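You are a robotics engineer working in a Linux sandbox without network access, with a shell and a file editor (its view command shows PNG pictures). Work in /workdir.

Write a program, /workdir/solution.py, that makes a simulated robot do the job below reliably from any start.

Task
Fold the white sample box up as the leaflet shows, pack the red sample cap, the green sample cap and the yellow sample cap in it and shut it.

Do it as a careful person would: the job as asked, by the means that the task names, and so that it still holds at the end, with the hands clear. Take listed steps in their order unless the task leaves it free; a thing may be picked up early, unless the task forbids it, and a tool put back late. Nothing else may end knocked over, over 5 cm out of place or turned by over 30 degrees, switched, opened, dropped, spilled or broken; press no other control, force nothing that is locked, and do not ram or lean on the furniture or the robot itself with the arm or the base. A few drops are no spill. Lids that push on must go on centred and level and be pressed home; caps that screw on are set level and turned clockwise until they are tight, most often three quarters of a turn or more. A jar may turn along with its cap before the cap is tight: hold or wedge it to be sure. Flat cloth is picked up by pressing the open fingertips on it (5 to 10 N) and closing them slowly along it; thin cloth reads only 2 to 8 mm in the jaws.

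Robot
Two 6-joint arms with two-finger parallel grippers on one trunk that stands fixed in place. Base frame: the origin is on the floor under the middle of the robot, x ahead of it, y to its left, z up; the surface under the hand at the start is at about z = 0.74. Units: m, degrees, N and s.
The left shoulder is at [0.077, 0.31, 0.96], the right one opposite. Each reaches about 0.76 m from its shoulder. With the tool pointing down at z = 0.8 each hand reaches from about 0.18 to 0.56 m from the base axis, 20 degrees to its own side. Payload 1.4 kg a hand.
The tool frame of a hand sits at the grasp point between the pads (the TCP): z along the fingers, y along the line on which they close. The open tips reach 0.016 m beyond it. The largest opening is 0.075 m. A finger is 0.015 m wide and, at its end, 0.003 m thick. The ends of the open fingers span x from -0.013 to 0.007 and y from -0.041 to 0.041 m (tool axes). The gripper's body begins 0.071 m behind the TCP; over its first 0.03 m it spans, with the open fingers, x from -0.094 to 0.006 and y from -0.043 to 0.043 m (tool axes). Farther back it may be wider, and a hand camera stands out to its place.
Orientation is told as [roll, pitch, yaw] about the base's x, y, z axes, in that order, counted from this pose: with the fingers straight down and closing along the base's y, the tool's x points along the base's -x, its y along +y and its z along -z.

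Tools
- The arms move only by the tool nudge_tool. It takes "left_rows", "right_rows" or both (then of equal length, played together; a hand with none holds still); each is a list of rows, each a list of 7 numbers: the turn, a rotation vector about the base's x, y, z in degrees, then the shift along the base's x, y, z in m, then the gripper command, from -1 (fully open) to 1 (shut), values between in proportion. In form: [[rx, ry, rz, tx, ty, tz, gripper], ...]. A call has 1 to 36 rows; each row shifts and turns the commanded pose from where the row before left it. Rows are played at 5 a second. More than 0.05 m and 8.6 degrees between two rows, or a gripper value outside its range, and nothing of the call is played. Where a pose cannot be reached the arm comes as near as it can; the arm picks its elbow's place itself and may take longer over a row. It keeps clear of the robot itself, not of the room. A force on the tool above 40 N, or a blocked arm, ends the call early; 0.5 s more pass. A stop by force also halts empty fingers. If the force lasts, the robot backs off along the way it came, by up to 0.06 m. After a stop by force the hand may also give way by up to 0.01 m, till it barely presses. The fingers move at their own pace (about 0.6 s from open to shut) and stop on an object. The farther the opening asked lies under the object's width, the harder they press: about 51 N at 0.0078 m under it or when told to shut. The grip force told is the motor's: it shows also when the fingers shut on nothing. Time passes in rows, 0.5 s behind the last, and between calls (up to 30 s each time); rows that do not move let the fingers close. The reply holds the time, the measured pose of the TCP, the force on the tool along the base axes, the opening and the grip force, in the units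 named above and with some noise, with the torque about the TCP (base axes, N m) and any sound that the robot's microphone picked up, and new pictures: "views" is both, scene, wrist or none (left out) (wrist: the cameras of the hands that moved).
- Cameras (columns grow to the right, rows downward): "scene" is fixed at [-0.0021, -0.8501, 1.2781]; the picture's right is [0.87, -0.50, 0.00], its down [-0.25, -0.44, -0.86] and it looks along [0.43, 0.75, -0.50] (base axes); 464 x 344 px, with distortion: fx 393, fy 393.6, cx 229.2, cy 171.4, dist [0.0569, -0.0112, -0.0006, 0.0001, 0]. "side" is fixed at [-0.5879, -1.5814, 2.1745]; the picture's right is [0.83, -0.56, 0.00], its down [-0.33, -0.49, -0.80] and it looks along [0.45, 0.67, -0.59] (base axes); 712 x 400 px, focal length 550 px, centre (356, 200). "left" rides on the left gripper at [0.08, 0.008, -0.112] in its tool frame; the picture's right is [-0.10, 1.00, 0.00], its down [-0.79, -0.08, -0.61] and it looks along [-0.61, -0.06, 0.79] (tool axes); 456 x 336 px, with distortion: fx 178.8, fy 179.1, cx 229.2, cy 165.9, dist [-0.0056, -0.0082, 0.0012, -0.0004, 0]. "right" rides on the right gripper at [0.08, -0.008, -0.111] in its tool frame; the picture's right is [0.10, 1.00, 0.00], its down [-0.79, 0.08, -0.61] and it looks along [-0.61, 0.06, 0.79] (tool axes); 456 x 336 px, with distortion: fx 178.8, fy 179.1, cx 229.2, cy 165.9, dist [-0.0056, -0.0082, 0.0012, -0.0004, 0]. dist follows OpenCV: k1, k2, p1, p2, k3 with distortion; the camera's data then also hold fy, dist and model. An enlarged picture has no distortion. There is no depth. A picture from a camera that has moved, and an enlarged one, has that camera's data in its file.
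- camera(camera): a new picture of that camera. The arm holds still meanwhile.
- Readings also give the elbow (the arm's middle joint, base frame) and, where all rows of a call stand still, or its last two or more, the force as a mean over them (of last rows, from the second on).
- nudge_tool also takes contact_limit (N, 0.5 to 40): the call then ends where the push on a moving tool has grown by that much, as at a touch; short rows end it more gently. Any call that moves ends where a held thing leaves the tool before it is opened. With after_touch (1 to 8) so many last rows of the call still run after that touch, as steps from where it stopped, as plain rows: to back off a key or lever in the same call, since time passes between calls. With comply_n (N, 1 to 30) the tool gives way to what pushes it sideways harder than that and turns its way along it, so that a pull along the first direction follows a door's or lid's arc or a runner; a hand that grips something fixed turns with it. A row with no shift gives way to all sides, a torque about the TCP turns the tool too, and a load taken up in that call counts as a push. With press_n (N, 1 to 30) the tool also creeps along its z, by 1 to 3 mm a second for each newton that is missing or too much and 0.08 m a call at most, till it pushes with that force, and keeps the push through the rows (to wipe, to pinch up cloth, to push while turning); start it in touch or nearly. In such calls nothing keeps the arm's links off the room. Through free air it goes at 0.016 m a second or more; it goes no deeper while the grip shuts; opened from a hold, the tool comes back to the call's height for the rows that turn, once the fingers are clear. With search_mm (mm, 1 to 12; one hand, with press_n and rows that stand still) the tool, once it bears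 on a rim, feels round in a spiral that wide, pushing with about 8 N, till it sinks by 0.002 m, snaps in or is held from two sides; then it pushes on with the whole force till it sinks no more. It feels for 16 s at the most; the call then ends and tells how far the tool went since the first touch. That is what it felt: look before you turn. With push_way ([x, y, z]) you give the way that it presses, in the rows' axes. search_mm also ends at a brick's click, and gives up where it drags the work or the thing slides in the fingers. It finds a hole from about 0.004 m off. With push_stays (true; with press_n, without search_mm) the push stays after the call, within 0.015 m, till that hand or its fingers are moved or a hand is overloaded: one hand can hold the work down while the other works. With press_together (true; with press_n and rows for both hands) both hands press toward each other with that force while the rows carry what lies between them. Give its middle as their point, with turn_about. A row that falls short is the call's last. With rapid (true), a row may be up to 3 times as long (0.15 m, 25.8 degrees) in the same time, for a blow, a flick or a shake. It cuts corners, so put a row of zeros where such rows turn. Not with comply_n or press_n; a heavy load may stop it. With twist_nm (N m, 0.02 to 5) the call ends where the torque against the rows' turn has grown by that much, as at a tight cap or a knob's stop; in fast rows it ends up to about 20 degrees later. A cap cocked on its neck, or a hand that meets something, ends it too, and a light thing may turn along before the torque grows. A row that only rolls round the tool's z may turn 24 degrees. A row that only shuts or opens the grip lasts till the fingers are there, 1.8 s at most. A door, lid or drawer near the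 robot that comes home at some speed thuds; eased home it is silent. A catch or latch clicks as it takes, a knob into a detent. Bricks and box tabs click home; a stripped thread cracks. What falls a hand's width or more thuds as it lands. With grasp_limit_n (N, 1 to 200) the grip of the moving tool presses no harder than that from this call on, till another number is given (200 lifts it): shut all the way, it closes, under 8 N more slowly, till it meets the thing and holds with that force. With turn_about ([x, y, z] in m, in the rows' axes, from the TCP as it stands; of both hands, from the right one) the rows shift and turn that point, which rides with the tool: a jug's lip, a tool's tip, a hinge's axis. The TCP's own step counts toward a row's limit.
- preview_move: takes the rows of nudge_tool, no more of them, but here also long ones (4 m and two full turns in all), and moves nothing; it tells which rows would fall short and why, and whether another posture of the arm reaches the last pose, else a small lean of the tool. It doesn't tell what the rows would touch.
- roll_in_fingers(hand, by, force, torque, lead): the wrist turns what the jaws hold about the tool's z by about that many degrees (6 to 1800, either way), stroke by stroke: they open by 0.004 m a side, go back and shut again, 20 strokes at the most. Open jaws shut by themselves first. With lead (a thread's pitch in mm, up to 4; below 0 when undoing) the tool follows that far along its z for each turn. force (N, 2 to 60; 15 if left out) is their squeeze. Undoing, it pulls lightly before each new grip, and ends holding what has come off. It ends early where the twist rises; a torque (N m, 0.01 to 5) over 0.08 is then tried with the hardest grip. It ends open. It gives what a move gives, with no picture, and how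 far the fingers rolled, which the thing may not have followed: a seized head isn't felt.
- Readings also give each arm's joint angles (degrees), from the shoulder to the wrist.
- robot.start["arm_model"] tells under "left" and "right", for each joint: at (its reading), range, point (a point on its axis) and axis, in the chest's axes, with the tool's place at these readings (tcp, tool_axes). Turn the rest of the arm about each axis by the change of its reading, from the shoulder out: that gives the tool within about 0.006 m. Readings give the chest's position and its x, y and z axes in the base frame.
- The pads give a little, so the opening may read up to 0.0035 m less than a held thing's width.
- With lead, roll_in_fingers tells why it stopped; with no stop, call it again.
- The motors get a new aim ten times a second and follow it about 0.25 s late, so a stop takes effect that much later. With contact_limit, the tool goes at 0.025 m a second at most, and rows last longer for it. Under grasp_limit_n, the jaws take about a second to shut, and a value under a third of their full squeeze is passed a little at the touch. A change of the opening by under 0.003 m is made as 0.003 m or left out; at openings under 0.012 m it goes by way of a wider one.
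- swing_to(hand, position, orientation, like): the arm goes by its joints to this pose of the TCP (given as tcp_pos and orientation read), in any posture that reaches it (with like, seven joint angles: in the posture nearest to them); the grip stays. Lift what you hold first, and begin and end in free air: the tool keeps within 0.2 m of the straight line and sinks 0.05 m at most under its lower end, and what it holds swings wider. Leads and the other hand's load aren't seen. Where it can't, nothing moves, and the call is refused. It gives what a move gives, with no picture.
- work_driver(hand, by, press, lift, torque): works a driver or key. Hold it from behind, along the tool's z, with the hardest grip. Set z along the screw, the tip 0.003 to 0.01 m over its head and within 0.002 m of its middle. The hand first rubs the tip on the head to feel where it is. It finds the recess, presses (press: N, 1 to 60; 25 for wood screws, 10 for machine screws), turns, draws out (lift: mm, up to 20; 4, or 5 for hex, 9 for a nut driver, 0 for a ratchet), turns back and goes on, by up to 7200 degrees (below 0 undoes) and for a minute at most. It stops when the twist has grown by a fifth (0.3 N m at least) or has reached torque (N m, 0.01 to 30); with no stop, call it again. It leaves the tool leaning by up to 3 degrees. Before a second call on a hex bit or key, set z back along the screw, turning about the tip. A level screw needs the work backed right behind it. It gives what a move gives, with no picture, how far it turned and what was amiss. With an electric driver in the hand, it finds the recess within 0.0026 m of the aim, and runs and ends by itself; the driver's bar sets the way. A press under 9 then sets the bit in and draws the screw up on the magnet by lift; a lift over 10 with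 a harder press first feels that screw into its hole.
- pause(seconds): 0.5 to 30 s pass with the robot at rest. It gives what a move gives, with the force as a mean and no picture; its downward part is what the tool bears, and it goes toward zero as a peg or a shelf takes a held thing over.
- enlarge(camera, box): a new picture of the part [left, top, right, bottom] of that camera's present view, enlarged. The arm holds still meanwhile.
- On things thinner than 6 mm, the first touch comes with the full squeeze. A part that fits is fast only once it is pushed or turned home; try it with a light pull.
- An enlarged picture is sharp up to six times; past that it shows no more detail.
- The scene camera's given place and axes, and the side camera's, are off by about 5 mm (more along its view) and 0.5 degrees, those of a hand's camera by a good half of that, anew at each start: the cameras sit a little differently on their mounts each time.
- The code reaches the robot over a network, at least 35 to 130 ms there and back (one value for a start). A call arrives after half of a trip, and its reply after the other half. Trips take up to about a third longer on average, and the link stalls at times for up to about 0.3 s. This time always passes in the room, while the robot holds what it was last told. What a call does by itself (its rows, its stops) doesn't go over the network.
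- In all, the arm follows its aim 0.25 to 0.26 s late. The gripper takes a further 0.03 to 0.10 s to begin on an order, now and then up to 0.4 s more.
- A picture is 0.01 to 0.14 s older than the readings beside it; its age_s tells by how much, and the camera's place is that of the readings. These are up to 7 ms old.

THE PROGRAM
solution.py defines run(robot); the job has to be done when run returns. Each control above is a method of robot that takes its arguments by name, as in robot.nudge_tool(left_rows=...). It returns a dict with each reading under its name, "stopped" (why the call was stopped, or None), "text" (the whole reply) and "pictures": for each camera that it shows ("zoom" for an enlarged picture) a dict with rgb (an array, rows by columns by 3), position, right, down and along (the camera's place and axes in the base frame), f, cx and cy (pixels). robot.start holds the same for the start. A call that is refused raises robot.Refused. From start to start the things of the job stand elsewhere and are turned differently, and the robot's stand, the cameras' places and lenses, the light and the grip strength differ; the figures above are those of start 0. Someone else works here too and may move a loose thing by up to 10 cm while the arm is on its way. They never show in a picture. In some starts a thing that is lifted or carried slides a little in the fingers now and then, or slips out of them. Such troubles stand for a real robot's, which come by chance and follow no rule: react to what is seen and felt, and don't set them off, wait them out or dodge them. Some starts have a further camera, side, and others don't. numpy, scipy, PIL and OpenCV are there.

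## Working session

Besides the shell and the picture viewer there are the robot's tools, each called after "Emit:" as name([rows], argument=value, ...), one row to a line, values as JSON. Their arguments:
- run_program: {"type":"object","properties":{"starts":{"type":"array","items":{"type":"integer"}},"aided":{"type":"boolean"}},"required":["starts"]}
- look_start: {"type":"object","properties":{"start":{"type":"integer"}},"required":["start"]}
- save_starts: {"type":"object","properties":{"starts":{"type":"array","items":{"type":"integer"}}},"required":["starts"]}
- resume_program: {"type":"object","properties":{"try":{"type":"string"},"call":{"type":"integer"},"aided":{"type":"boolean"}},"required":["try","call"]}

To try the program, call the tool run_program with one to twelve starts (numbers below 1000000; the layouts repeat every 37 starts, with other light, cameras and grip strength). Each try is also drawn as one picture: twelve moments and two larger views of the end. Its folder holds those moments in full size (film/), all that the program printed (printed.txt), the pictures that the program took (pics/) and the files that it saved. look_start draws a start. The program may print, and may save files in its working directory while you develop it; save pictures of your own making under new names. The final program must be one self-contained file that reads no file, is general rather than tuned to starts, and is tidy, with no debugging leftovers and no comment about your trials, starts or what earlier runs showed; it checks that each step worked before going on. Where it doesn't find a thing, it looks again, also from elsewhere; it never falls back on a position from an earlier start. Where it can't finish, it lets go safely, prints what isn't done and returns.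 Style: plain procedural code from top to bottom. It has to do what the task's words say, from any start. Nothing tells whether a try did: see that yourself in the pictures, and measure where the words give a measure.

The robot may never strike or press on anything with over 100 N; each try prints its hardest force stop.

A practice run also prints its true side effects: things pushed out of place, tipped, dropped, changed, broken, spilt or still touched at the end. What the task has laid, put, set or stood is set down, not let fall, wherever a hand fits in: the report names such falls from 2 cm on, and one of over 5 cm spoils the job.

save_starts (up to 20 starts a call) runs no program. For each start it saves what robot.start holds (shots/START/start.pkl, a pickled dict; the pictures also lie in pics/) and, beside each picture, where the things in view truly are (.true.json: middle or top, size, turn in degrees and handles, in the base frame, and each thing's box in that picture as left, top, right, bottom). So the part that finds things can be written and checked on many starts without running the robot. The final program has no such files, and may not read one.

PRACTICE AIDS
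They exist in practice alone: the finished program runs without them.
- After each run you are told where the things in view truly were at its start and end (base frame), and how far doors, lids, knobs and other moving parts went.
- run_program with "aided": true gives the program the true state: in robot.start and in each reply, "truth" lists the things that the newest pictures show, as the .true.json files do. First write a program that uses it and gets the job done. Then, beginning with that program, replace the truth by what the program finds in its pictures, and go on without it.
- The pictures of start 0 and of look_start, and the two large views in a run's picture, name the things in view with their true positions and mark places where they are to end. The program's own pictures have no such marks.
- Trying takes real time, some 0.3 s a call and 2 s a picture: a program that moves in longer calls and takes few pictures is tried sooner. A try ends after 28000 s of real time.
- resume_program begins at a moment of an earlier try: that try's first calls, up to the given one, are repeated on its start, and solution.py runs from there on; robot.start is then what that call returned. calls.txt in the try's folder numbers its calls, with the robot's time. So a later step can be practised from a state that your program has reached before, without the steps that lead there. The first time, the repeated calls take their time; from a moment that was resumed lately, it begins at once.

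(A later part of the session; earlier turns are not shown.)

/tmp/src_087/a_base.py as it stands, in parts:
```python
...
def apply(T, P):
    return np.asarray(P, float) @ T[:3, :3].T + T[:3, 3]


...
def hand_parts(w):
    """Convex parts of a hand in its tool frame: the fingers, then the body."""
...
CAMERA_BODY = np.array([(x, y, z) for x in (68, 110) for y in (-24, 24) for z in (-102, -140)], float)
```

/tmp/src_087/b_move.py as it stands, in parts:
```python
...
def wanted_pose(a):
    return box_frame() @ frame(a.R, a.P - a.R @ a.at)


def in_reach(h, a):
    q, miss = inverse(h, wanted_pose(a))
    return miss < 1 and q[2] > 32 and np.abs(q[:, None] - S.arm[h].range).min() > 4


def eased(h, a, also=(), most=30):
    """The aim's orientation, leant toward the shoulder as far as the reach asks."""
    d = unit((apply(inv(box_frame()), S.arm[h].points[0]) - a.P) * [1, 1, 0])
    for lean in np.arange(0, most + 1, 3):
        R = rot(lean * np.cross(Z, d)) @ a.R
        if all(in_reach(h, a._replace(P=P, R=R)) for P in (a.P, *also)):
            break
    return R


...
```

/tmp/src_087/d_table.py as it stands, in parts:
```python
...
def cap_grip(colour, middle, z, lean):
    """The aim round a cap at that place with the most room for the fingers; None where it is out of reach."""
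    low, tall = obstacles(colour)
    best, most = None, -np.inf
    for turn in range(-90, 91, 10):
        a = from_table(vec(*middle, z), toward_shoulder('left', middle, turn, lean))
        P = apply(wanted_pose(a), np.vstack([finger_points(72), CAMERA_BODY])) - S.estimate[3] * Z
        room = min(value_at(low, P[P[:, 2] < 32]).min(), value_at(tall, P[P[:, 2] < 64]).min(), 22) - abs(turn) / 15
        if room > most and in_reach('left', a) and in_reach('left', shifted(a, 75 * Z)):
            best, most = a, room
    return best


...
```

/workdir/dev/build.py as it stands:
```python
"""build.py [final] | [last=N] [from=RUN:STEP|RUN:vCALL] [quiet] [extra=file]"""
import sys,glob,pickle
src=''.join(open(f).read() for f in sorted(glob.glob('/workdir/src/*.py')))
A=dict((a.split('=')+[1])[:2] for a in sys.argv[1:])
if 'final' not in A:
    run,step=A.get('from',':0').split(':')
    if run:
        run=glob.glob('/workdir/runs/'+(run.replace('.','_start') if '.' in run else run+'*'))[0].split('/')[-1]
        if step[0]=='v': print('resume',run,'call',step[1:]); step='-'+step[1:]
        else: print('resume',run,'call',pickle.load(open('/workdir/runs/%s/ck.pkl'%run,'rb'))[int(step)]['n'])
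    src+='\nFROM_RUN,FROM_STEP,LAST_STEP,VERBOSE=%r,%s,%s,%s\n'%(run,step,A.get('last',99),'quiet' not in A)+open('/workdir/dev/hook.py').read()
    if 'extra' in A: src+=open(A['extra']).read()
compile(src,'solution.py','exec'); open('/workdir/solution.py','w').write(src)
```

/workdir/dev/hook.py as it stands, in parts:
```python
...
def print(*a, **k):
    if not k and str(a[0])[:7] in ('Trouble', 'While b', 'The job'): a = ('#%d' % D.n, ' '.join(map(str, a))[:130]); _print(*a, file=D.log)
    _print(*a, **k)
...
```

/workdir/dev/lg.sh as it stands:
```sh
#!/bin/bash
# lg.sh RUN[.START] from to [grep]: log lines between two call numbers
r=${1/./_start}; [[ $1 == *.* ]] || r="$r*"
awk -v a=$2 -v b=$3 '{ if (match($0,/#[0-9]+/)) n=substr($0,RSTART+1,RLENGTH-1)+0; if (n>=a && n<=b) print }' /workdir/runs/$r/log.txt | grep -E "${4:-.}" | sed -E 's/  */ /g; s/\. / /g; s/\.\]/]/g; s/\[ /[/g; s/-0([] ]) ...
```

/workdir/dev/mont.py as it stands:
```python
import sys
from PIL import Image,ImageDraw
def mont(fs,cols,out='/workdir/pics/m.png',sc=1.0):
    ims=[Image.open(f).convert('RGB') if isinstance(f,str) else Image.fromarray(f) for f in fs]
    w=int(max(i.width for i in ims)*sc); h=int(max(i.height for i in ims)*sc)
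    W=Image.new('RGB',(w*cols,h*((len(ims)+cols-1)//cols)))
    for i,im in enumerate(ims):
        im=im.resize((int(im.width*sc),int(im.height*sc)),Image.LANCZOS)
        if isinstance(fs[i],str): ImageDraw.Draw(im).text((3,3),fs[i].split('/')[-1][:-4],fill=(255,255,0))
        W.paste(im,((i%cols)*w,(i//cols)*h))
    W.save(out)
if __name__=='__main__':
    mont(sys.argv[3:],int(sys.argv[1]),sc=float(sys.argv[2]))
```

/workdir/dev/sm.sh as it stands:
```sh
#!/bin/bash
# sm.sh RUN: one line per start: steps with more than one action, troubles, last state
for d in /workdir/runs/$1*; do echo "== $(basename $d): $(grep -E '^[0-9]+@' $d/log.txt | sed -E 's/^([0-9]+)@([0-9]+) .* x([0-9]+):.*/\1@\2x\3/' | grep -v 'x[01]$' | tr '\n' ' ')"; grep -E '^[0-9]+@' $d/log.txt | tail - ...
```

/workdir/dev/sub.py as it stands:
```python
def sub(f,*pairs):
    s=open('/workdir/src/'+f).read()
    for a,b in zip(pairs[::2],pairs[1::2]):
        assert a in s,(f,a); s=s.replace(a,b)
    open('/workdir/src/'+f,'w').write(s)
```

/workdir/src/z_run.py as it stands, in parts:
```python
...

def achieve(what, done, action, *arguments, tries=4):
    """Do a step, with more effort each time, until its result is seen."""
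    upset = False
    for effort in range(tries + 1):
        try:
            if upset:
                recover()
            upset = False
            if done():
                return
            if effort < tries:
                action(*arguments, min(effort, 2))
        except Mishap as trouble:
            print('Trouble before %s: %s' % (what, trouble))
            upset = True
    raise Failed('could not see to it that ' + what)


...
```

```bash
cd /workdir; W=260 dev/lg.sh 087.13 310 325 | head -24; cat dev/dry.py | head -70
```

```text
#310 SEE l carry/look/sees_box ok 318/0.93 box 402,-41,180 (414,-39,181) rs=91 ls=90 rfe=94(90) rbe=95 lfe=93(90) lbe=87 fw=89 wt=81 iw=98
14@296 the tray stands by the caps x1: box 402,-41,180 (414,-39,181) rs=91 ls=90 rfe=94(90) rbe=95 lfe=93(90) lbe=87 fw=89 wt=81 iw=98
==== step 15 call 310 the red cap is packed
 #311 move_cap/hover/see_cap/travel l [148 -290 77] w0 F[0 0 1]
#312 CAPS red [247 244][258 242]
 #313 pack/move_cap/settle l [155 -288 39] w75 F[1 -1 0]
 lag l [0 3.2 0 ] aim [155 -285 39]
 #314 pack/move_cap/settle l [156 -284 39] w75 F[-1 -1 0]
 lag l [-1.3 -0.6 0.2] aim [155 -285 39]
#315 REACH pack/move_cap left  row 3 (row 3: the arm would meet the robot's body; short by 0.009 m and 0.0 degrees)
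 #315 pack/move_cap l [154 -284 27] w75 F[0 0 0]
#316 REACH pack/move_cap left  row 1 (row 1: the arm would meet the robot's body; short by 0.017 m and 0.0 degrees)
 #316 pack/move_cap l [154 -284 27] w75 F[0 0 1]
#317 REACH pack/move_cap left  row 1 (row 1: the arm would meet the robot's body; short by 0.016 m and 0.0 degrees)
 #317 pack/move_cap l [154 -284 27] w75 F[0 -1 0]
#318 REACH pack/move_cap left  row 1 (row 1: the arm would meet the robot's body; short by 0.016 m and 0.0 degrees)
 #318 pack/move_cap l [155 -285 26] w57 F[0 0 1]
#319 REACH pack/move_cap left  row 1 (row 1: the arm would meet the robot's body; short by 0.016 m and 0.0 degrees)
 #319 pack/move_cap l [155 -285 26] w45 F[1 0 -1]
#320 REACH pack/move_cap left  row 1 (row 1: the arm would meet the robot's body; short by 0.015 m and 0.0 degrees)
 #320 pack/move_cap l [155 -285 26] w33 F[-2 1 0]
#321 REACH pack/move_cap left  row 1 (row 1: the arm would meet the robot's body; short by 0.015 m and 0.0 degrees)
 #321 pack/move_cap l [155 -285 26] w21 F[0 0 0]
#321 Trouble before the red cap is packed: an arm cannot get to where it is wanted
"""dry.py [edge ...] [only=regex]: gaps and joint margins of every op, without the simulator"""
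exec(open('/workdir/dev/L.py').read())
import traceback,re,collections
WANT={}; REC=collections.OrderedDict(); NOW={}; WIDTH={}
_command=command
def command(h,a):
    T,w=_command(h,a); WANT[T.tobytes()]=wanted_pose(a); return T,w
def stack(): return '/'.join(f.name for f in traceback.extract_stack()[1:] if f.name in globals() and f.name not in('stack','play','move','settle','trace','achieve','do_job','note'))
def read_pose(h): return NOW[h]
def read_joints(h): return inverse(h,NOW[h])[0]
def opening(h):
    s=stack(); w=S.sent[h][1]
    return w if w>0 else 62 if 'crease' in s and not S.holding[h] else 9 if 'carry' in s else 57 if 'move_cap' in s else 3 if 'lift_lid' in s else 0
def slab(A): return (norm(np.maximum(np.maximum([-999,-420,790]-A[:,:3],A[:,:3]-[150,420,860]),0),axis=1)-A[:,3]).min()
def note(key,v,txt=''):
    d=REC.setdefault((TAG[0],stack()),{})
    if key not in d or v<d[key][0]: d[key]=(v,txt)
def play(goals,step=20,turn=8,wait=0,**o):
    C={h:steps_to(h,G,30,12) for h,G in goals.items()}; sent=dict(S.sent); Wp={}
    for h,G in goals.items():
        out=[]; last=NOW[h]; lc=sent[h][0]
        for T,w in G:
            S.sent[h]=lc,w; n=len(steps_to(h,[(T,w)],30,12)); Wn=WANT.get(T.tobytes(),T); out+=[part_way(last,Wn,i/n) for i in range(1,n+1)]; last=Wn; lc=T
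        Wp[h]=out
    S.sent=sent
    for i in range(max(map(len,C.values()))):
        for h in C: j=min(i,len(C[h])-1); S.sent[h]=C[h][j]; NOW[h]=Wp[h][j]
        if not re.search(ONLY,TAG[0]): continue
        Q={}
        for kind,T in(('c',{h:S.sent[h][0] for h in HANDS}),('m',NOW)):
            q={h:inverse(h,T[h]) for h in HANDS}; w={h:max(S.sent[h][1],0) for h in HANDS}
            g=arm_gap(q['left'][0],w['left'],q['right'][0],w['right']).split(); note('gap'+kind,float(g[0]),g[1])
            for h in C:
                m=np.abs(q[h][0][:,None]-S.arm[h].range).min(1); m[2]-=15
                note('lim'+kind,m.min()-q[h][1],'%s%d'%(h[0],m.argmin())); A=spheres(h,q[h][0],w[h])[0]; note('slab'+kind,slab(A[:52]))
                U=A[-8:]; H=A[:52]; note('own',(norm(H[:,None,:3]-U[None,:,:3],axis=2)-H[:,None,3]-U[None,:,3]).min())
                if kind=='c': note('off',150-norm((S.sent[h][0]-NOW[h])[:3,3]))
def call(name,**k): return {}
def look(h): S.unknown.clear()
def inspect(h): S.unknown.clear()
def take_view(h): pass
def see_caps(v): return COLOURS
def take_stock(h): return False
TAG=['']; A=[a for a in sys.argv[1:] if '=' not in a]; ONLY=dict(a.split('=') for a in sys.argv[1:] if '=' in a).get('only','')
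def achieve(what,done,action,*a,tries=0):
    TAG[0]='%s%s'%(action.__name__,a)
    if action.__name__!='<lambda>' or not done(): action(*a,0)
    S.unknown.clear()
    if action.__name__=='roll_front': S.angle.update(front=90,top=81,inner=98)
def clear_caps(): pass
for edge in [int(a) for a in A] or [190,290,340]:
    z=pickle.load(open('shots/2/start.pkl','rb')); NOW.update({h:np.eye(4) for h in HANDS}); begin(types.SimpleNamespace(start=z)); REC.clear()
    for h,y in(('left',330),('right',-330)): NOW[h]=frame(POINTING_DOWN,(270,y,960)); S.sent[h]=NOW[h],75
    def survey():
        S.edge,S.right_end=edge-8,-600; S.bare=GRID[...,0]>edge; choose_spots(int(os.environ.get('YT',300))); S.estimate[:3]=S.tray_spot+[float(v) for v in os.environ.get('D','0,0,0').split(',')]
        S.caps=dict(zip(COLOURS,np.array([(300.,200),(450,130),(560,150)])))
    do_job(); print('edge',edge,S.tray_spot,S.lid_spot)
    for (t,s),d in REC.items():
        bad=['%s=%.0f %s'%(k,*v) for k,v in d.items() if v[0]<dict(gapc=20,gapm=15,limc=5,limm=5,slabc=25,slabm=20,own=12,off=25)[k]]
        if bad: print('  ',t,s.split('/',1)[-1],' '.join(bad))
```

```bash
cd /workdir; cat > /tmp/e.py <<'E'
exec(open('/workdir/dev/sub.py').read())
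sub('b_move.py','''def eased(h''','''def clear_of_trunk(a):
    """The hand and its camera keep off the plate that carries the arms."""
    P = apply(wanted_pose(a), np.vstack(hand_parts(75) + [CAMERA_BODY]))
    return np.hypot(np.maximum(P[:, 0] - 150, 0), np.maximum(P[:, 2] - 860, 0)).min() > 35


def eased(h''')
sub('d_table.py',"if room > most and in_reach('left', a) and","if room > most and clear_of_trunk(a) and in_reach('left', a) and")
sub('z_run.py',"tries=4)","tries=5)")
E
python3 /tmp/e.py; python3 dev/build.py quiet
```

```text
(no output)
```

Emit:
run_program(starts=[36,16,7,4,14,13], aided=true)

```text
start 36: the program ran to its end; ended at 1192 s after 737 calls; force stops 0; side effects: none; picture: runs/091_start36/film.png
truly, at the start (base frame, m): white sample box middle [0.478, -0.236, 0.741], turned -2.0 degrees; red sample cap middle [0.297, 0.085, 0.753], turned -50.0 degrees; white sample box inside top [0.478, -0.235, 0.743], turned -2.0 degrees; green sample cap middle [0.612, 0.143, 0.753], turned -150.0 degrees; yellow sample cap middle [0.439, 0.152, 0.753], turned -110.0 degrees; white sample box left side middle [0.366, -0.233, 0.741], turned to 0.0 degrees (shut 90.0, open 0.0); white paste jar middle [0.285, 0.415, 0.759], turned -90.0 degrees; white sample box left back ear middle [0.369, -0.116, 0.741], turned to 0.0 degrees (shut 90.0, open 0.0); white sample box left front ear middle [0.362, -0.351, 0.741], turned to -0.0 degrees (shut 90.0, open 0.0); white sample box back wall middle [0.481, -0.119, 0.741], turned to -0.0 degrees (shut 90.0, open 0.0); white sample box front wall middle [0.474, -0.354, 0.741], turned to -0.0 degrees (shut 90.0, open 0.0); white sample box wall top middle [0.474, -0.382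, 0.741], turned to -0.0 degrees (shut 90.0, open 0.0); purple paste jar middle [0.285, 0.245, 0.759], turned -90.0 degrees; white sample box inner wall middle [0.473, -0.411, 0.741], turned to 0.0 degrees (shut 90.0, open 0.0); white sample box left lid wing middle [0.382, -0.001, 0.741], turned to 0.0 degrees (shut 90.0, open 0.0); white sample box right side middle [0.59, -0.239, 0.741], turned to 0.0 degrees (shut 90.0, open 0.0)
truly, at the end (base frame, m): white sample box middle [0.406, 0.045, 0.741], turned 179.0 degrees; red sample cap middle [0.408, 0.001, 0.756], turned -18.0 degrees; green sample cap middle [0.442, 0.062, 0.756], turned -117.0 degrees; yellow sample cap middle [0.373, 0.063, 0.756], turned -115.0 degrees; white sample box lid middle [0.406, 0.037, 0.798], turned to 89.4 degrees (shut 90.0, open 0.0); white sample box wall top middle [0.408, 0.133, 0.793], turned to 82.9 degrees (shut 90.0, open 0.0); white sample box lid flap middle [0.408, 0.125, 0.782], turned to 89.6 degrees (shut 90.0, open 0.0); white sample box inner wall middle [0.408, 0.129, 0.768], turned to 96.3 degrees (shut 90.0, open 0.0); white sample box front wall middle [0.408, 0.137, 0.767], turned to 89.5 degrees (shut 90.0, open 0.0); white sample box left front ear middle [0.465, 0.132, 0.766], turned to 89.6 degrees (shut 90.0, open 0.0); white sample box right front ear middle [0.352, 0.135, 0.766], turned to 89.6 degrees (shut 90.0, open 0.0); white sample box left lid wing middle [0.486, 0.04, 0.778], turned to 95.1 degrees (shut 90.0, open 0.0); white sample box right lid wing middle [0.326, 0.044, 0.778], turned to 95.2 degrees (shut 90.0, open 0.0); white sample box back wall middle [0.404, -0.048, 0.767], turned to 87.3 degrees (shut 90.0, open 0.0); white sample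 box left side middle [0.492, 0.043, 0.767], turned to 91.3 degrees (shut 90.0, open 0.0); white sample box right side middle [0.32, 0.047, 0.767], turned to 91.2 degrees (shut 90.0, open 0.0)
truly, parts that move: white sample box left side turns from 90 (shut) to 0 (open) degrees: 0 at the start, -0.1 to 161.1 on the way, 91.3 at the end; white sample box left back ear turns from 90 (shut) to 0 (open) degrees: 0 at the start, -78.7 to 163.4 on the way, 89.5 at the end; white sample box left front ear turns from 90 (shut) to 0 (open) degrees: -0 at the start, -78.7 to 169.2 on the way, 89.6 at the end; white sample box back wall turns from 90 (shut) to 0 (open) degrees: -0 at the start, -2.1 to 90.6 on the way, 87.3 at the end; white sample box front wall turns from 90 (shut) to 0 (open) degrees: -0 at the start, -0.3 to 90.7 on the way, 89.5 at the end; white sample box wall top turns from 90 (shut) to 0 (open) degrees: -0 at the start, -0 to 97.9 on the way, 82.9 at the end; white sample box inner wall turns from 90 (shut) to 0 (open) degrees: 0 at the start, 0 to 109.2 on the way, 96.3 at the end; white sample box left lid wing turns from 90 (shut) to 0 (open) degrees: 0 at the start, 0 to 172 on the way, 95.1 at the end
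1@12 x2
20@624 x2
The box is folded, packed and shut.
calls 737 clock 1192.4

start 16: the program ran to its end; ended at 883 s after 578 calls; force stops 0; side effects: none; picture: runs/091_start16/film.png
truly, at the start (base frame, m): white sample box middle [0.478, -0.183, 0.741], turned 148.0 degrees; red sample cap middle [0.429, 0.175, 0.753], turned 64.0 degrees; white sample box inside top [0.477, -0.184, 0.743], turned 148.0 degrees; green sample cap middle [0.59, 0.108, 0.753], turned 26.0 degrees; yellow sample cap middle [0.749, 0.17, 0.753], turned -100.0 degrees; white paste jar middle [0.385, 0.465, 0.759], turned -90.0 degrees; white sample box right side middle [0.383, -0.123, 0.741], turned to 0.0 degrees (shut 90.0, open 0.0); white sample box right back ear middle [0.321, -0.222, 0.741], turned to 0.0 degrees (shut 90.0, open 0.0); white sample box right front ear middle [0.446, -0.024, 0.741], turned to -0.0 degrees (shut 90.0, open 0.0); white sample box back wall middle [0.415, -0.282, 0.741], turned to -0.0 degrees (shut 90.0, open 0.0); purple paste jar middle [0.385, 0.295, 0.759], turned -90.0 degrees; white sample box right lid wing middle [0.268, -0.325, 0.741], turned to 0.0 degrees (shut 90.0, open 0.0); white sample box front wall middle [0.541, -0.084, 0.741], turned to -0.0 degrees (shut 90.0, open 0.0); white sample box lid middle [0.356, -0.377, 0.741], turned to -0.0 degrees (shut 90.0, open 0.0); white sample box wall top middle [0.556, -0.059, 0.741], turned to -0.0 degrees (shut 90.0, open 0.0); teal box middle [0.57, 0.38, 0.767], turned -90.0 degrees
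truly, at the end (base frame, m): white sample box middle [0.405, -0.05, 0.741], turned 178.0 degrees; red sample cap middle [0.408, -0.091, 0.756], turned 44.0 degrees; white sample box inside top [0.405, -0.052, 0.743], turned 178.0 degrees; green sample cap middle [0.59, 0.108, 0.753], turned 26.0 degrees; yellow sample cap middle [0.749, 0.17, 0.753], turned -100.0 degrees; white sample box right front ear middle [0.351, 0.04, 0.767], turned to 89.6 degrees (shut 90.0, open 0.0); white sample box wall top middle [0.408, 0.038, 0.793], turned to 79.1 degrees (shut 90.0, open 0.0); white sample box right side middle [0.319, -0.047, 0.767], turned to 90.6 degrees (shut 90.0, open 0.0); white sample box front wall middle [0.408, 0.041, 0.767], turned to 89.6 degrees (shut 90.0, open 0.0); white sample box right lid wing middle [0.294, -0.279, 0.742], turned to -0.0 degrees (shut 90.0, open 0.0); white sample box inner wall middle [0.408, 0.034, 0.769], turned to 100.0 degrees (shut 90.0, open 0.0); white sample box lid flap middle [0.393, -0.387, 0.742], turned to 0.0 degrees (shut 90.0, open 0.0); white sample box lid middle [0.397, -0.28, 0.742], turned to -0.0 degrees (shut 90.0, open 0.0); white sample box left front ear middle [0.466, 0.036, 0.768], turned to 89.6 degrees (shut 90.0, open 0.0); purple paste jar middle [0.385, 0.295, 0.759], turned -90.0 degrees; white sample box right back ear middle [0.344, -0.135, 0.767], turned to 92.2 degrees (shut 90.0, open 0.0)
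truly, parts that move: white sample box right side turns from 90 (shut) to 0 (open) degrees: 0 at the start, -1.1 to 161.2 on the way, 90.6 at the end; white sample box right back ear turns from 90 (shut) to 0 (open) degrees: 0 at the start, -78.8 to 172 on the way, 92.2 at the end; white sample box right front ear turns from 90 (shut) to 0 (open) degrees: -0 at the start, -78.8 to 172 on the way, 89.6 at the end; white sample box back wall turns from 90 (shut) to 0 (open) degrees: -0 at the start, -1.1 to 0.1 on the way, 0 at the end; white sample box right lid wing turns from 90 (shut) to 0 (open) degrees: 0 at the start, 0 to 0 on the way, -0 at the end; white sample box front wall turns from 90 (shut) to 0 (open) degrees: -0 at the start, -0.1 to 90.7 on the way, 89.6 at the end; white sample box lid turns from 90 (shut) to 0 (open) degrees: -0 at the start, -0.1 to -0 on the way, -0 at the end; white sample box wall top turns from 90 (shut) to 0 (open) degrees: -0 at the start, -0 to 98.2 on the way, 79.1 at the end
13@336 x2
#460 Trouble before the green cap is packed: the green cap is out of reach
#481 Trouble before the green cap is packed: the green cap is out of reach
#500 Trouble before the green cap is packed: the green cap is out of reach
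#519 Trouble before the green cap is packed: the green cap is out of reach
#539 Trouble before the green cap is packed: the green cap is out of reach
#558 Trouble before the green cap is packed: the green cap is out of reach
16@457 x6
#574 The job is not finished: could not see to it that the green cap is packed
calls 578 clock 882.7

start 7: the program ran to its end; ended at 1054 s after 654 calls; force stops 0; side effects: none; picture: runs/091_start7/film.png
truly, at the start (base frame, m): white sample box middle [0.467, -0.203, 0.741], turned 168.0 degrees; red sample cap middle [0.47, 0.183, 0.753], turned -80.0 degrees; white sample box inside top [0.467, -0.204, 0.743], turned 168.0 degrees; green sample cap middle [0.382, 0.127, 0.753], turned 101.0 degrees; yellow sample cap middle [0.646, 0.131, 0.753], turned 166.0 degrees; white sample box right side middle [0.358, -0.179, 0.741], turned to 0.0 degrees (shut 90.0, open 0.0); white sample box right front ear middle [0.382, -0.064, 0.741], turned to -0.0 degrees (shut 90.0, open 0.0); white sample box right back ear middle [0.334, -0.294, 0.741], turned to 0.0 degrees (shut 90.0, open 0.0); white sample box front wall middle [0.492, -0.088, 0.741], turned to -0.0 degrees (shut 90.0, open 0.0); purple paste jar middle [0.335, 0.295, 0.759], turned -90.0 degrees; white sample box wall top middle [0.498, -0.06, 0.741], turned to -0.0 degrees (shut 90.0, open 0.0); white sample box inner wall middle [0.504, -0.032, 0.741], turned to 0.0 degrees (shut 90.0, open 0.0); white sample box back wall middle [0.443, -0.317, 0.741], turned to -0.0 degrees (shut 90.0, open 0.0); white sample box right lid wing middle [0.32, -0.409, 0.741], turned to 0.0 degrees (shut 90.0, open 0.0); white sample box left side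 middle [0.577, -0.226, 0.741], turned to 0.0 degrees (shut 90.0, open 0.0); white sample box left front ear middle [0.601, -0.111, 0.741], turned to -0.0 degrees (shut 90.0, open 0.0)
truly, at the end (base frame, m): white sample box middle [0.414, 0.034, 0.741], turned 174.0 degrees; green sample cap middle [0.455, 0.051, 0.756], turned 135.0 degrees; yellow sample cap middle [0.384, 0.044, 0.772], turned -95.0 degrees; white sample box wall top middle [0.424, 0.122, 0.793], turned to 82.5 degrees (shut 90.0, open 0.0); white sample box lid middle [0.414, 0.027, 0.801], turned to 87.5 degrees (shut 90.0, open 0.0); white sample box lid flap middle [0.423, 0.114, 0.788], turned to 90.6 degrees (shut 90.0, open 0.0); white sample box inner wall middle [0.423, 0.119, 0.768], turned to 96.6 degrees (shut 90.0, open 0.0); white sample box front wall middle [0.424, 0.126, 0.767], turned to 89.5 degrees (shut 90.0, open 0.0); white sample box right front ear middle [0.367, 0.128, 0.767], turned to 89.6 degrees (shut 90.0, open 0.0); white sample box right lid wing middle [0.333, 0.04, 0.781], turned to 91.1 degrees (shut 90.0, open 0.0); white sample box left front ear middle [0.481, 0.116, 0.767], turned to 89.6 degrees (shut 90.0, open 0.0); white sample box left lid wing middle [0.492, 0.023, 0.781], turned to 99.8 degrees (shut 90.0, open 0.0); white sample box right side middle [0.329, 0.043, 0.767], turned to 90.4 degrees (shut 90.0, open 0.0); white sample box back wall middle [0.405, -0.058, 0.767], turned to 87.1 degrees (shut 90.0, open 0.0); white sample box left side middle [0.501, 0.025, 0.767], turned to 89.3 degrees (shut 90.0, open 0.0); white sample box left back ear middle [0.463, -0.06, 0.767], turned to 89.4 degrees (shut 90.0, open 0.0)
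truly, parts that move: white sample box right side turns from 90 (shut) to 0 (open) degrees: 0 at the start, 0 to 160.9 on the way, 90.4 at the end; white sample box right front ear turns from 90 (shut) to 0 (open) degrees: -0 at the start, -77.8 to 172 on the way, 89.6 at the end; white sample box right back ear turns from 90 (shut) to 0 (open) degrees: 0 at the start, -77.8 to 172 on the way, 89.5 at the end; white sample box front wall turns from 90 (shut) to 0 (open) degrees: -0 at the start, -0.1 to 90.7 on the way, 89.5 at the end; white sample box wall top turns from 90 (shut) to 0 (open) degrees: -0 at the start, -0.1 to 97.2 on the way, 82.5 at the end; white sample box inner wall turns from 90 (shut) to 0 (open) degrees: 0 at the start, -0.3 to 112.1 on the way, 96.6 at the end; white sample box back wall turns from 90 (shut) to 0 (open) degrees: -0 at the start, -5 to 90.6 on the way, 87.1 at the end; white sample box right lid wing turns from 90 (shut) to 0 (open) degrees: 0 at the start, 0 to 165.6 on the way, 91.1 at the end
#217 Trouble before the inner wall is off the table: a panel does not come up
7@163 x2
17@422 x2
#516 Trouble before a wing is up: stopped in row 10 (right hand): the arm was blocked (hand on something outside); the commanded pose i
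19@492 x2
The box is folded, packed and shut.
calls 654 clock 1053.8

start 4: the program ran to its end; ended at 501 s after 320 calls; force stops 0; side effects: none; picture: runs/091_start4/film.png
truly, at the start (base frame, m): white sample box middle [0.506, -0.145, 0.741], turned 178.0 degrees; red sample cap middle [0.403, 0.203, 0.753], turned 28.0 degrees; white sample box inside top [0.506, -0.147, 0.743], turned 178.0 degrees; green sample cap middle [0.742, 0.218, 0.753], turned -159.0 degrees; yellow sample cap middle [0.594, 0.281, 0.753], turned 117.0 degrees; white sample box right side middle [0.394, -0.142, 0.741], turned to 0.0 degrees (shut 90.0, open 0.0); white sample box right front ear middle [0.398, -0.025, 0.741], turned to -0.0 degrees (shut 90.0, open 0.0); purple paste jar middle [0.385, 0.395, 0.759], turned -90.0 degrees; white sample box right back ear middle [0.391, -0.259, 0.741], turned to 0.0 degrees (shut 90.0, open 0.0); white paste jar middle [0.385, 0.565, 0.759], turned -90.0 degrees; white sample box front wall middle [0.51, -0.028, 0.741], turned to -0.0 degrees (shut 90.0, open 0.0); white sample box wall top middle [0.51, 0.001, 0.741], turned to -0.0 degrees (shut 90.0, open 0.0); white sample box inner wall middle [0.511, 0.029, 0.741], turned to 0.0 degrees (shut 90.0, open 0.0); white sample box back wall middle [0.503, -0.263, 0.741], turned to -0.0 degrees (shut 90.0, open 0.0); white sample box right lid wing middle [0.398, -0.375, 0.741], turned to 0.0 degrees (shut 90.0, open 0.0); white sample box left side middle [0.619, -0.148, 0.741], turned to 0.0 degrees (shut 90.0, open 0.0)
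truly, at the end (base frame, m): white sample box middle [0.408, -0.146, 0.742], turned -176.0 degrees; red sample cap middle [0.403, 0.203, 0.753], turned 28.0 degrees; white sample box inside top [0.408, -0.148, 0.743], turned -176.0 degrees; green sample cap middle [0.742, 0.218, 0.753], turned -159.0 degrees; yellow sample cap middle [0.594, 0.281, 0.753], turned 117.0 degrees; white sample box left front ear middle [0.462, -0.053, 0.77], turned to 88.2 degrees (shut 90.0, open 0.0); white sample box right back ear middle [0.356, -0.237, 0.767], turned to 93.1 degrees (shut 90.0, open 0.0); white sample box left side middle [0.497, -0.14, 0.767], turned to 83.0 degrees (shut 90.0, open 0.0); white sample box left back ear middle [0.475, -0.233, 0.77], turned to 84.1 degrees (shut 90.0, open 0.0); white sample box right side middle [0.321, -0.152, 0.767], turned to 89.8 degrees (shut 90.0, open 0.0); white sample box back wall middle [0.416, -0.263, 0.742], turned to 0.0 degrees (shut 90.0, open 0.0); white sample box front wall middle [0.4, -0.029, 0.742], turned to 0.0 degrees (shut 90.0, open 0.0); white sample box right front ear middle [0.344, -0.064, 0.767], turned to 93.6 degrees (shut 90.0, open 0.0); white sample box wall top middle [0.398, 0.0, 0.742], turned to 5.1 degrees (shut 90.0, open 0.0); white sample box inner wall middle [0.396, 0.027, 0.75], turned to 12.8 degrees (shut 90.0, open 0.0); white sample box lid middle [0.423, -0.375, 0.742], turned to -0.0 degrees (shut 90.0, open 0.0)
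truly, parts that move: white sample box right side turns from 90 (shut) to 0 (open) degrees: 0 at the start, 0 to 160.5 on the way, 89.8 at the end; white sample box right front ear turns from 90 (shut) to 0 (open) degrees: -0 at the start, -76.3 to 172 on the way, 93.6 at the end; white sample box right back ear turns from 90 (shut) to 0 (open) degrees: 0 at the start, -76.3 to 172 on the way, 93.1 at the end; white sample box front wall turns from 90 (shut) to 0 (open) degrees: -0 at the start, -0.7 to 0.2 on the way, 0 at the end; white sample box wall top turns from 90 (shut) to 0 (open) degrees: -0 at the start, -0 to 22.5 on the way, 5.1 at the end; white sample box inner wall turns from 90 (shut) to 0 (open) degrees: 0 at the start, -0.5 to 36.4 on the way, 12.8 at the end; white sample box back wall turns from 90 (shut) to 0 (open) degrees: -0 at the start, -0 to 0.1 on the way, 0 at the end; white sample box right lid wing turns from 90 (shut) to 0 (open) degrees: 0 at the start, 0 to 0 on the way, 0 at the end
11@291 x5
#316 The job is not finished: could not see to it that a side is upright
calls 320 clock 501.0

start 14: the program ran to its end; ended at 1330 s after 824 calls; force stops 0; side effects: none; picture: runs/091_start14/film.png
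truly, at the start (base frame, m): white sample box middle [0.401, -0.302, 0.741], turned 148.0 degrees; red sample cap middle [0.294, 0.035, 0.753], turned 8.0 degrees; white sample box inside top [0.4, -0.304, 0.743], turned 148.0 degrees; green sample cap middle [0.428, 0.095, 0.753], turned -134.0 degrees; yellow sample cap middle [0.552, 0.028, 0.753], turned -62.0 degrees; white paste jar middle [0.285, 0.365, 0.759], turned -90.0 degrees; white sample box right side middle [0.306, -0.244, 0.741], turned to 0.0 degrees (shut 90.0, open 0.0); white sample box right back ear middle [0.245, -0.343, 0.741], turned to 0.0 degrees (shut 90.0, open 0.0); white sample box back wall middle [0.34, -0.402, 0.741], turned to -0.0 degrees (shut 90.0, open 0.0); purple paste jar middle [0.285, 0.195, 0.759], turned -90.0 degrees; white sample box right front ear middle [0.367, -0.144, 0.741], turned to -0.0 degrees (shut 90.0, open 0.0); teal box middle [0.47, 0.28, 0.767], turned -90.0 degrees; white sample box front wall middle [0.463, -0.202, 0.741], turned to -0.0 degrees (shut 90.0, open 0.0); white sample box right lid wing middle [0.193, -0.447, 0.741], turned to 0.0 degrees (shut 90.0, open 0.0); white sample box wall top middle [0.478, -0.178, 0.741], turned to -0.0 degrees (shut 90.0, open 0.0); white sample box lid middle [0.281, -0.498, 0.741], turned to 0.0 degrees (shut 90.0, open 0.0)
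truly, at the end (base frame, m): white sample box middle [0.421, 0.03, 0.741], turned 176.0 degrees; red sample cap middle [0.42, -0.009, 0.756], turned 97.0 degrees; white sample box inside top [0.421, 0.029, 0.743], turned 176.0 degrees; green sample cap middle [0.458, 0.054, 0.756], turned -94.0 degrees; yellow sample cap middle [0.387, 0.054, 0.756], turned -74.0 degrees; white sample box wall top middle [0.427, 0.119, 0.793], turned to 81.8 degrees (shut 90.0, open 0.0); white sample box lid middle [0.421, 0.023, 0.789], turned to 94.5 degrees (shut 90.0, open 0.0); white sample box inner wall middle [0.427, 0.115, 0.768], turned to 97.3 degrees (shut 90.0, open 0.0); white sample box lid flap middle [0.427, 0.11, 0.765], turned to 85.2 degrees (shut 90.0, open 0.0); white sample box front wall middle [0.427, 0.122, 0.767], turned to 89.5 degrees (shut 90.0, open 0.0); white sample box right front ear middle [0.371, 0.122, 0.766], turned to 89.6 degrees (shut 90.0, open 0.0); white sample box left front ear middle [0.484, 0.115, 0.767], turned to 89.6 degrees (shut 90.0, open 0.0); white sample box back wall middle [0.415, -0.062, 0.767], turned to 87.7 degrees (shut 90.0, open 0.0); white sample box right lid wing middle [0.341, 0.031, 0.769], turned to 95.6 degrees (shut 90.0, open 0.0); white sample box right side middle [0.335, 0.036, 0.767], turned to 91.2 degrees (shut 90.0, open 0.0); white sample box left lid wing middle [0.501, 0.02, 0.769], turned to 94.8 degrees (shut 90.0, open 0.0)
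truly, parts that move: white sample box right side turns from 90 (shut) to 0 (open) degrees: 0 at the start, 0 to 161.1 on the way, 91.2 at the end; white sample box right back ear turns from 90 (shut) to 0 (open) degrees: 0 at the start, -78.7 to 172 on the way, 89.5 at the end; white sample box back wall turns from 90 (shut) to 0 (open) degrees: -0 at the start, -2 to 90.6 on the way, 87.7 at the end; white sample box right front ear turns from 90 (shut) to 0 (open) degrees: -0 at the start, -78.7 to 172 on the way, 89.6 at the end; white sample box front wall turns from 90 (shut) to 0 (open) degrees: -0 at the start, -0.1 to 90.9 on the way, 89.5 at the end; white sample box right lid wing turns from 90 (shut) to 0 (open) degrees: 0 at the start, 0 to 172 on the way, 95.6 at the end; white sample box wall top turns from 90 (shut) to 0 (open) degrees: -0 at the start, -0.4 to 97.7 on the way, 81.8 at the end; white sample box lid turns from 90 (shut) to 0 (open) degrees: 0 at the start, -1.1 to 94.5 on the way, 94.5 at the end
1@12 x3
#312 Trouble before the inner wall is off the table: a panel does not come up
7@258 x2
#355 Trouble before a front ear is in: the left hand is held up
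8@343 x2
#538 Trouble before the green cap is packed: the green cap is not in the jaws
16@531 x2
20@713 x2
The box is folded, packed and shut.
calls 824 clock 1329.8

start 13: the program ran to its end; ended at 729 s after 469 calls; force stops 0; side effects: none; picture: runs/091_start13/film.png
truly, at the start (base frame, m): white sample box middle [0.402, -0.093, 0.741], turned 143.0 degrees; red sample cap middle [0.258, 0.242, 0.753], turned -114.0 degrees; white sample box inside top [0.401, -0.095, 0.743], turned 143.0 degrees; green sample cap middle [0.485, 0.19, 0.753], turned 106.0 degrees; yellow sample cap middle [0.389, 0.146, 0.753], turned -97.0 degrees; white sample box back wall middle [0.332, -0.187, 0.741], turned to -0.0 degrees (shut 90.0, open 0.0); white sample box right back ear middle [0.243, -0.12, 0.741], turned to 0.0 degrees (shut 90.0, open 0.0); white sample box right side middle [0.312, -0.026, 0.741], turned to 0.0 degrees (shut 90.0, open 0.0); purple paste jar middle [0.235, 0.345, 0.759], turned -90.0 degrees; white sample box right front ear middle [0.383, 0.068, 0.741], turned to -0.0 degrees (shut 90.0, open 0.0); white sample box lid middle [0.265, -0.277, 0.741], turned to 0.0 degrees (shut 90.0, open 0.0); white sample box right lid wing middle [0.181, -0.219, 0.741], turned to 0.0 degrees (shut 90.0, open 0.0); white sample box left back ear middle [0.422, -0.254, 0.741], turned to 0.0 degrees (shut 90.0, open 0.0); white sample box left side middle [0.492, -0.161, 0.741], turned to 0.0 degrees (shut 90.0, open 0.0); white sample box front wall middle [0.473, 0.0, 0.741], turned to -0.0 degrees (shut 90.0, open 0.0); white sample box left lid wing middle [0.345, -0.341, 0.741], turned to 0.0 degrees (shut 90.0, open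 0.0)
truly, at the end (base frame, m): white sample box middle [0.412, -0.04, 0.742], turned -180.0 degrees; red sample cap middle [0.258, 0.242, 0.753], turned -114.0 degrees; white sample box inside top [0.412, -0.041, 0.743], turned -180.0 degrees; green sample cap middle [0.485, 0.19, 0.753], turned 106.0 degrees; yellow sample cap middle [0.389, 0.146, 0.753], turned -97.0 degrees; white sample box wall top middle [0.412, 0.049, 0.793], turned to 81.5 degrees (shut 90.0, open 0.0); white sample box front wall middle [0.412, 0.052, 0.767], turned to 89.5 degrees (shut 90.0, open 0.0); white sample box inner wall middle [0.412, 0.045, 0.768], turned to 97.6 degrees (shut 90.0, open 0.0); white sample box right lid wing middle [0.31, -0.273, 0.742], turned to 0.0 degrees (shut 90.0, open 0.0); white sample box right side middle [0.326, -0.04, 0.767], turned to 90.6 degrees (shut 90.0, open 0.0); white sample box lid flap middle [0.413, -0.376, 0.742], turned to 0.1 degrees (shut 90.0, open 0.0); white sample box lid middle [0.412, -0.269, 0.741], turned to -0.0 degrees (shut 90.0, open 0.0); white sample box left front ear middle [0.469, 0.049, 0.767], turned to 89.6 degrees (shut 90.0, open 0.0); purple paste jar middle [0.235, 0.345, 0.759], turned -90.0 degrees; white sample box right back ear middle [0.354, -0.126, 0.767], turned to 93.4 degrees (shut 90.0, open 0.0); white sample box left side middle [0.498, -0.04, 0.767], turned to 90.0 degrees (shut 90.0, open 0.0)
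truly, parts that move: white sample box back wall turns from 90 (shut) to 0 (open) degrees: -0 at the start, -1.9 to 0.4 on the way, 0 at the end; white sample box right back ear turns from 90 (shut) to 0 (open) degrees: 0 at the start, -77 to 172 on the way, 93.4 at the end; white sample box right side turns from 90 (shut) to 0 (open) degrees: 0 at the start, 0 to 160.7 on the way, 90.6 at the end; white sample box right front ear turns from 90 (shut) to 0 (open) degrees: -0 at the start, -77.1 to 172 on the way, 89.6 at the end; white sample box lid turns from 90 (shut) to 0 (open) degrees: 0 at the start, -0.1 to 0.1 on the way, -0 at the end; white sample box right lid wing turns from 90 (shut) to 0 (open) degrees: 0 at the start, 0 to 0 on the way, 0 at the end; white sample box left back ear turns from 90 (shut) to 0 (open) degrees: 0 at the start, -75.6 to 160.3 on the way, 86.1 at the end; white sample box left side turns from 90 (shut) to 0 (open) degrees: 0 at the start, -0.1 to 160.3 on the way, 90 at the end
#369 Trouble before the red cap is packed: the red cap is out of reach
#385 Trouble before the red cap is packed: the red cap is out of reach
#401 Trouble before the red cap is packed: the red cap is out of reach
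#417 Trouble before the red cap is packed: the red cap is out of reach
#433 Trouble before the red cap is packed: the red cap is out of reach
#449 Trouble before the red cap is packed: the red cap is out of reach
15@369 x6
#465 The job is not finished: could not see to it that the red cap is packed
calls 469 clock 728.9
```

```bash
cd /workdir; python3 - <<'E'
from PIL import Image
ims=[Image.open('runs/091_start%d/film.png'%s) for s in (36,14,7)]
print(ims[0].size)
E
W=220 dev/lg.sh 091.7 395 470 'CAPS|Trouble|====|HEARD|STOP'; dev/sm.sh 091
```

```text
(1280, 1000)
#405 CAPS red [388 -78][389 -83] green [374 127][382 127]
==== step 16 call 405 the green cap is packed
#408 CAPS green [374 137][382 127] yellow [640 146][646 131]
#422 CAPS red [386 -81][388 -86] green [427 -19][429 -24] yellow [640 144][646 131]
==== step 17 call 422 the yellow cap is packed
#425 CAPS yellow [639 141][646 131]
#433 CAPS yellow [582 189][579 187]
#436 CAPS yellow [581 190][579 187]
#450 CAPS red [389 -82][388 -86] green [428 -18][429 -24] yellow [347 -20][341 -21]
==== step 18 call 450 a wing is up
== 091_start13: 15@369x6 
15@369 the red cap is packed x6: box 397,-40,180 (412,-40,180) rs=91 ls=90 rfe=94(90) rbe=95 lfe=94(90) lbe=87 fw=88 wt=79(82) iw=98
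== 091_start14: 1@12x3 7@258x2 8@343x2 16@531x2 20@713x2 
21@768 the lid is shut x1: box 405,29,176 (421,30,176) rs=91 ls=91 rfe=94(90) rbe=94 lfe=100(90) lbe=85 fw=89 wt=81 iw=98 bw=84(88) l=98(94) lf=62(85) rlw=96 llw=95
== 091_start16: 13@336x2 16@457x6 
16@457 the green cap is packed x6: box 421,-38,180 (405,-50,178) rs=91 ls=89 rfe=94(90) rbe=93 lfe=92(90) lbe=83 fw=88 wt=78 iw=97(100)
== 091_start36: 1@12x2 20@624x2 
21@680 the lid is shut x1: box 398,41,178 (406,45,179) rs=91 ls=91 rfe=95(90) rbe=94 lfe=93(90) lbe=88 fw=87(90) wt=79(83) iw=98 bw=87 l=90 lf=63(90) rlw=95 llw=95
== 091_start4: 11@291x5 
11@291 a side is upright x5: box 394,-144,184 (408,-146,184) rs=90 ls=83 rfe=94 rbe=95 lfe=89 lbe=85 wt=0(5) iw=18(13)
== 091_start7: 7@163x2 17@422x2 19@492x2 
21@597 the lid is shut x1: box 408,40,175 (414,34,174) rs=91 ls=90 rfe=93(90) rbe=94 lfe=94(90) lbe=86 fw=88 wt=79(82) iw=98 bw=86 l=97(88) lf=60(91) rlw=90 llw=101
```

View /workdir/runs/091_start36/film.png

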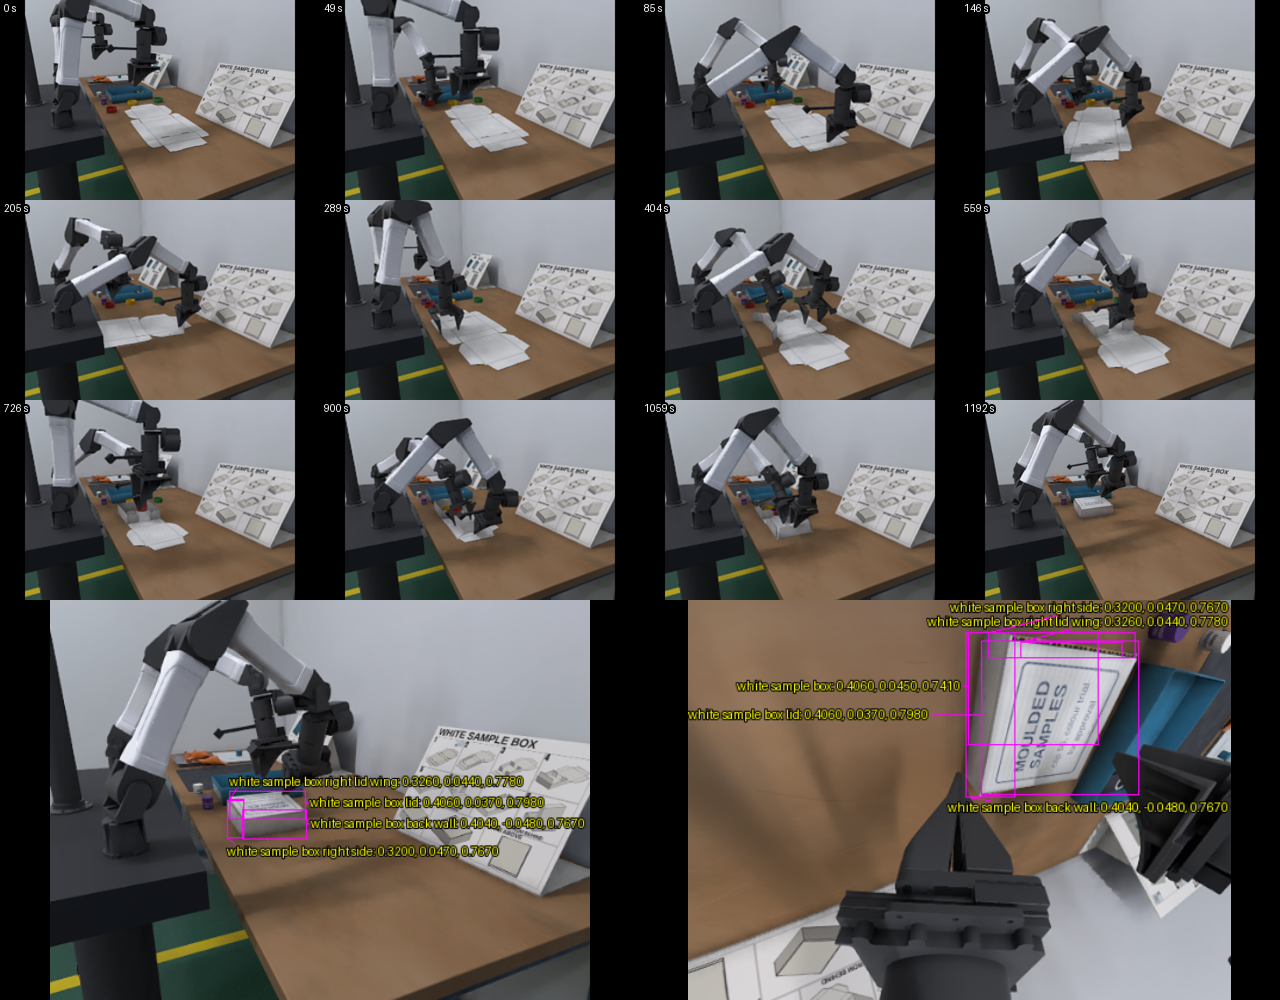

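```bash
cd /workdir; W=160 dev/lg.sh 091.7 384 386 'SEE'; W=160 dev/lg.sh 091.7 434 452; python3 dev/ov.py 091.7 450 436 $(grep -E 'SEE' runs/091_start7/log.txt | awk -F'[# ]' '$2>560{print $2}' | tail -4 | tr '\n' ' ')
```

```text
 #434 move_cap/hover/see_cap/travel l [-195 -230 76] w0 F[-1 -1 0]
#436 CAPS yellow [581 190][579 187]
 #437 pack/move_cap/settle l [-195 -230 39] w75 F[-1 0 1]
 lag l [-1.4 2.2 -0.1] aim [-196 -228 39]
 #438 pack/move_cap/settle l [-196 -229 37] w75 F[1 -1 0]
 lag l [-0.6 1.1 2.1] aim [-196 -228 39]
 #439 pack/move_cap l [-197 -228 7] w75 F[1 0 1]
 #440 pack/move_cap l [-197 -228 5] w60 F[0 0 1]
 #441 pack/move_cap l [-194 -228 69] w60 F[-1 0 0]
 #442 pack/move_cap/travel l [37 -21 71] w60 F[-2 2 0]
 #443 pack/move_cap/settle l [38 -21 51] w60 F[0 0 0]
 lag l [-1.7 0.9 1.7] aim [36 -20 53]
 #444 pack/move_cap/settle l [37 -21 52] w60 F[-1 -1 -1]
 lag l [-0.9 1.3 1.5] aim [36 -20 53]
 #445 pack/move_cap/settle l [37 -20 19] w60 F[0 0 1]
 lag l [-0.5 0.5 -1.4] aim [36 -20 18]
 #446 pack/move_cap l [36 -21 8] w60 F[1 0 -1]
 #447 pack/move_cap l [36 -20 8] w70 F[2 -1 0]
 #448 pack/move_cap l [37 -21 79] w70 F[0 -1 0]
#450 CAPS red [389 -82][388 -86] green [428 -18][429 -24] yellow [347 -20][341 -21]
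17@422 the yellow cap is packed x2: box 385,-38,180 (391,-43,178) rs=90 ls=91 rfe=93(90) rbe=94 lfe=94(90) lbe=85 fw=89 wt=81 iw=98
==== step 18 call 450 a wing is up
 #451 go_to/carry/travel l [3 -91 85] w36 F[0 1 0]
450 True []
436 False []
601 True []
608 True []
617 True []
650 True []
```

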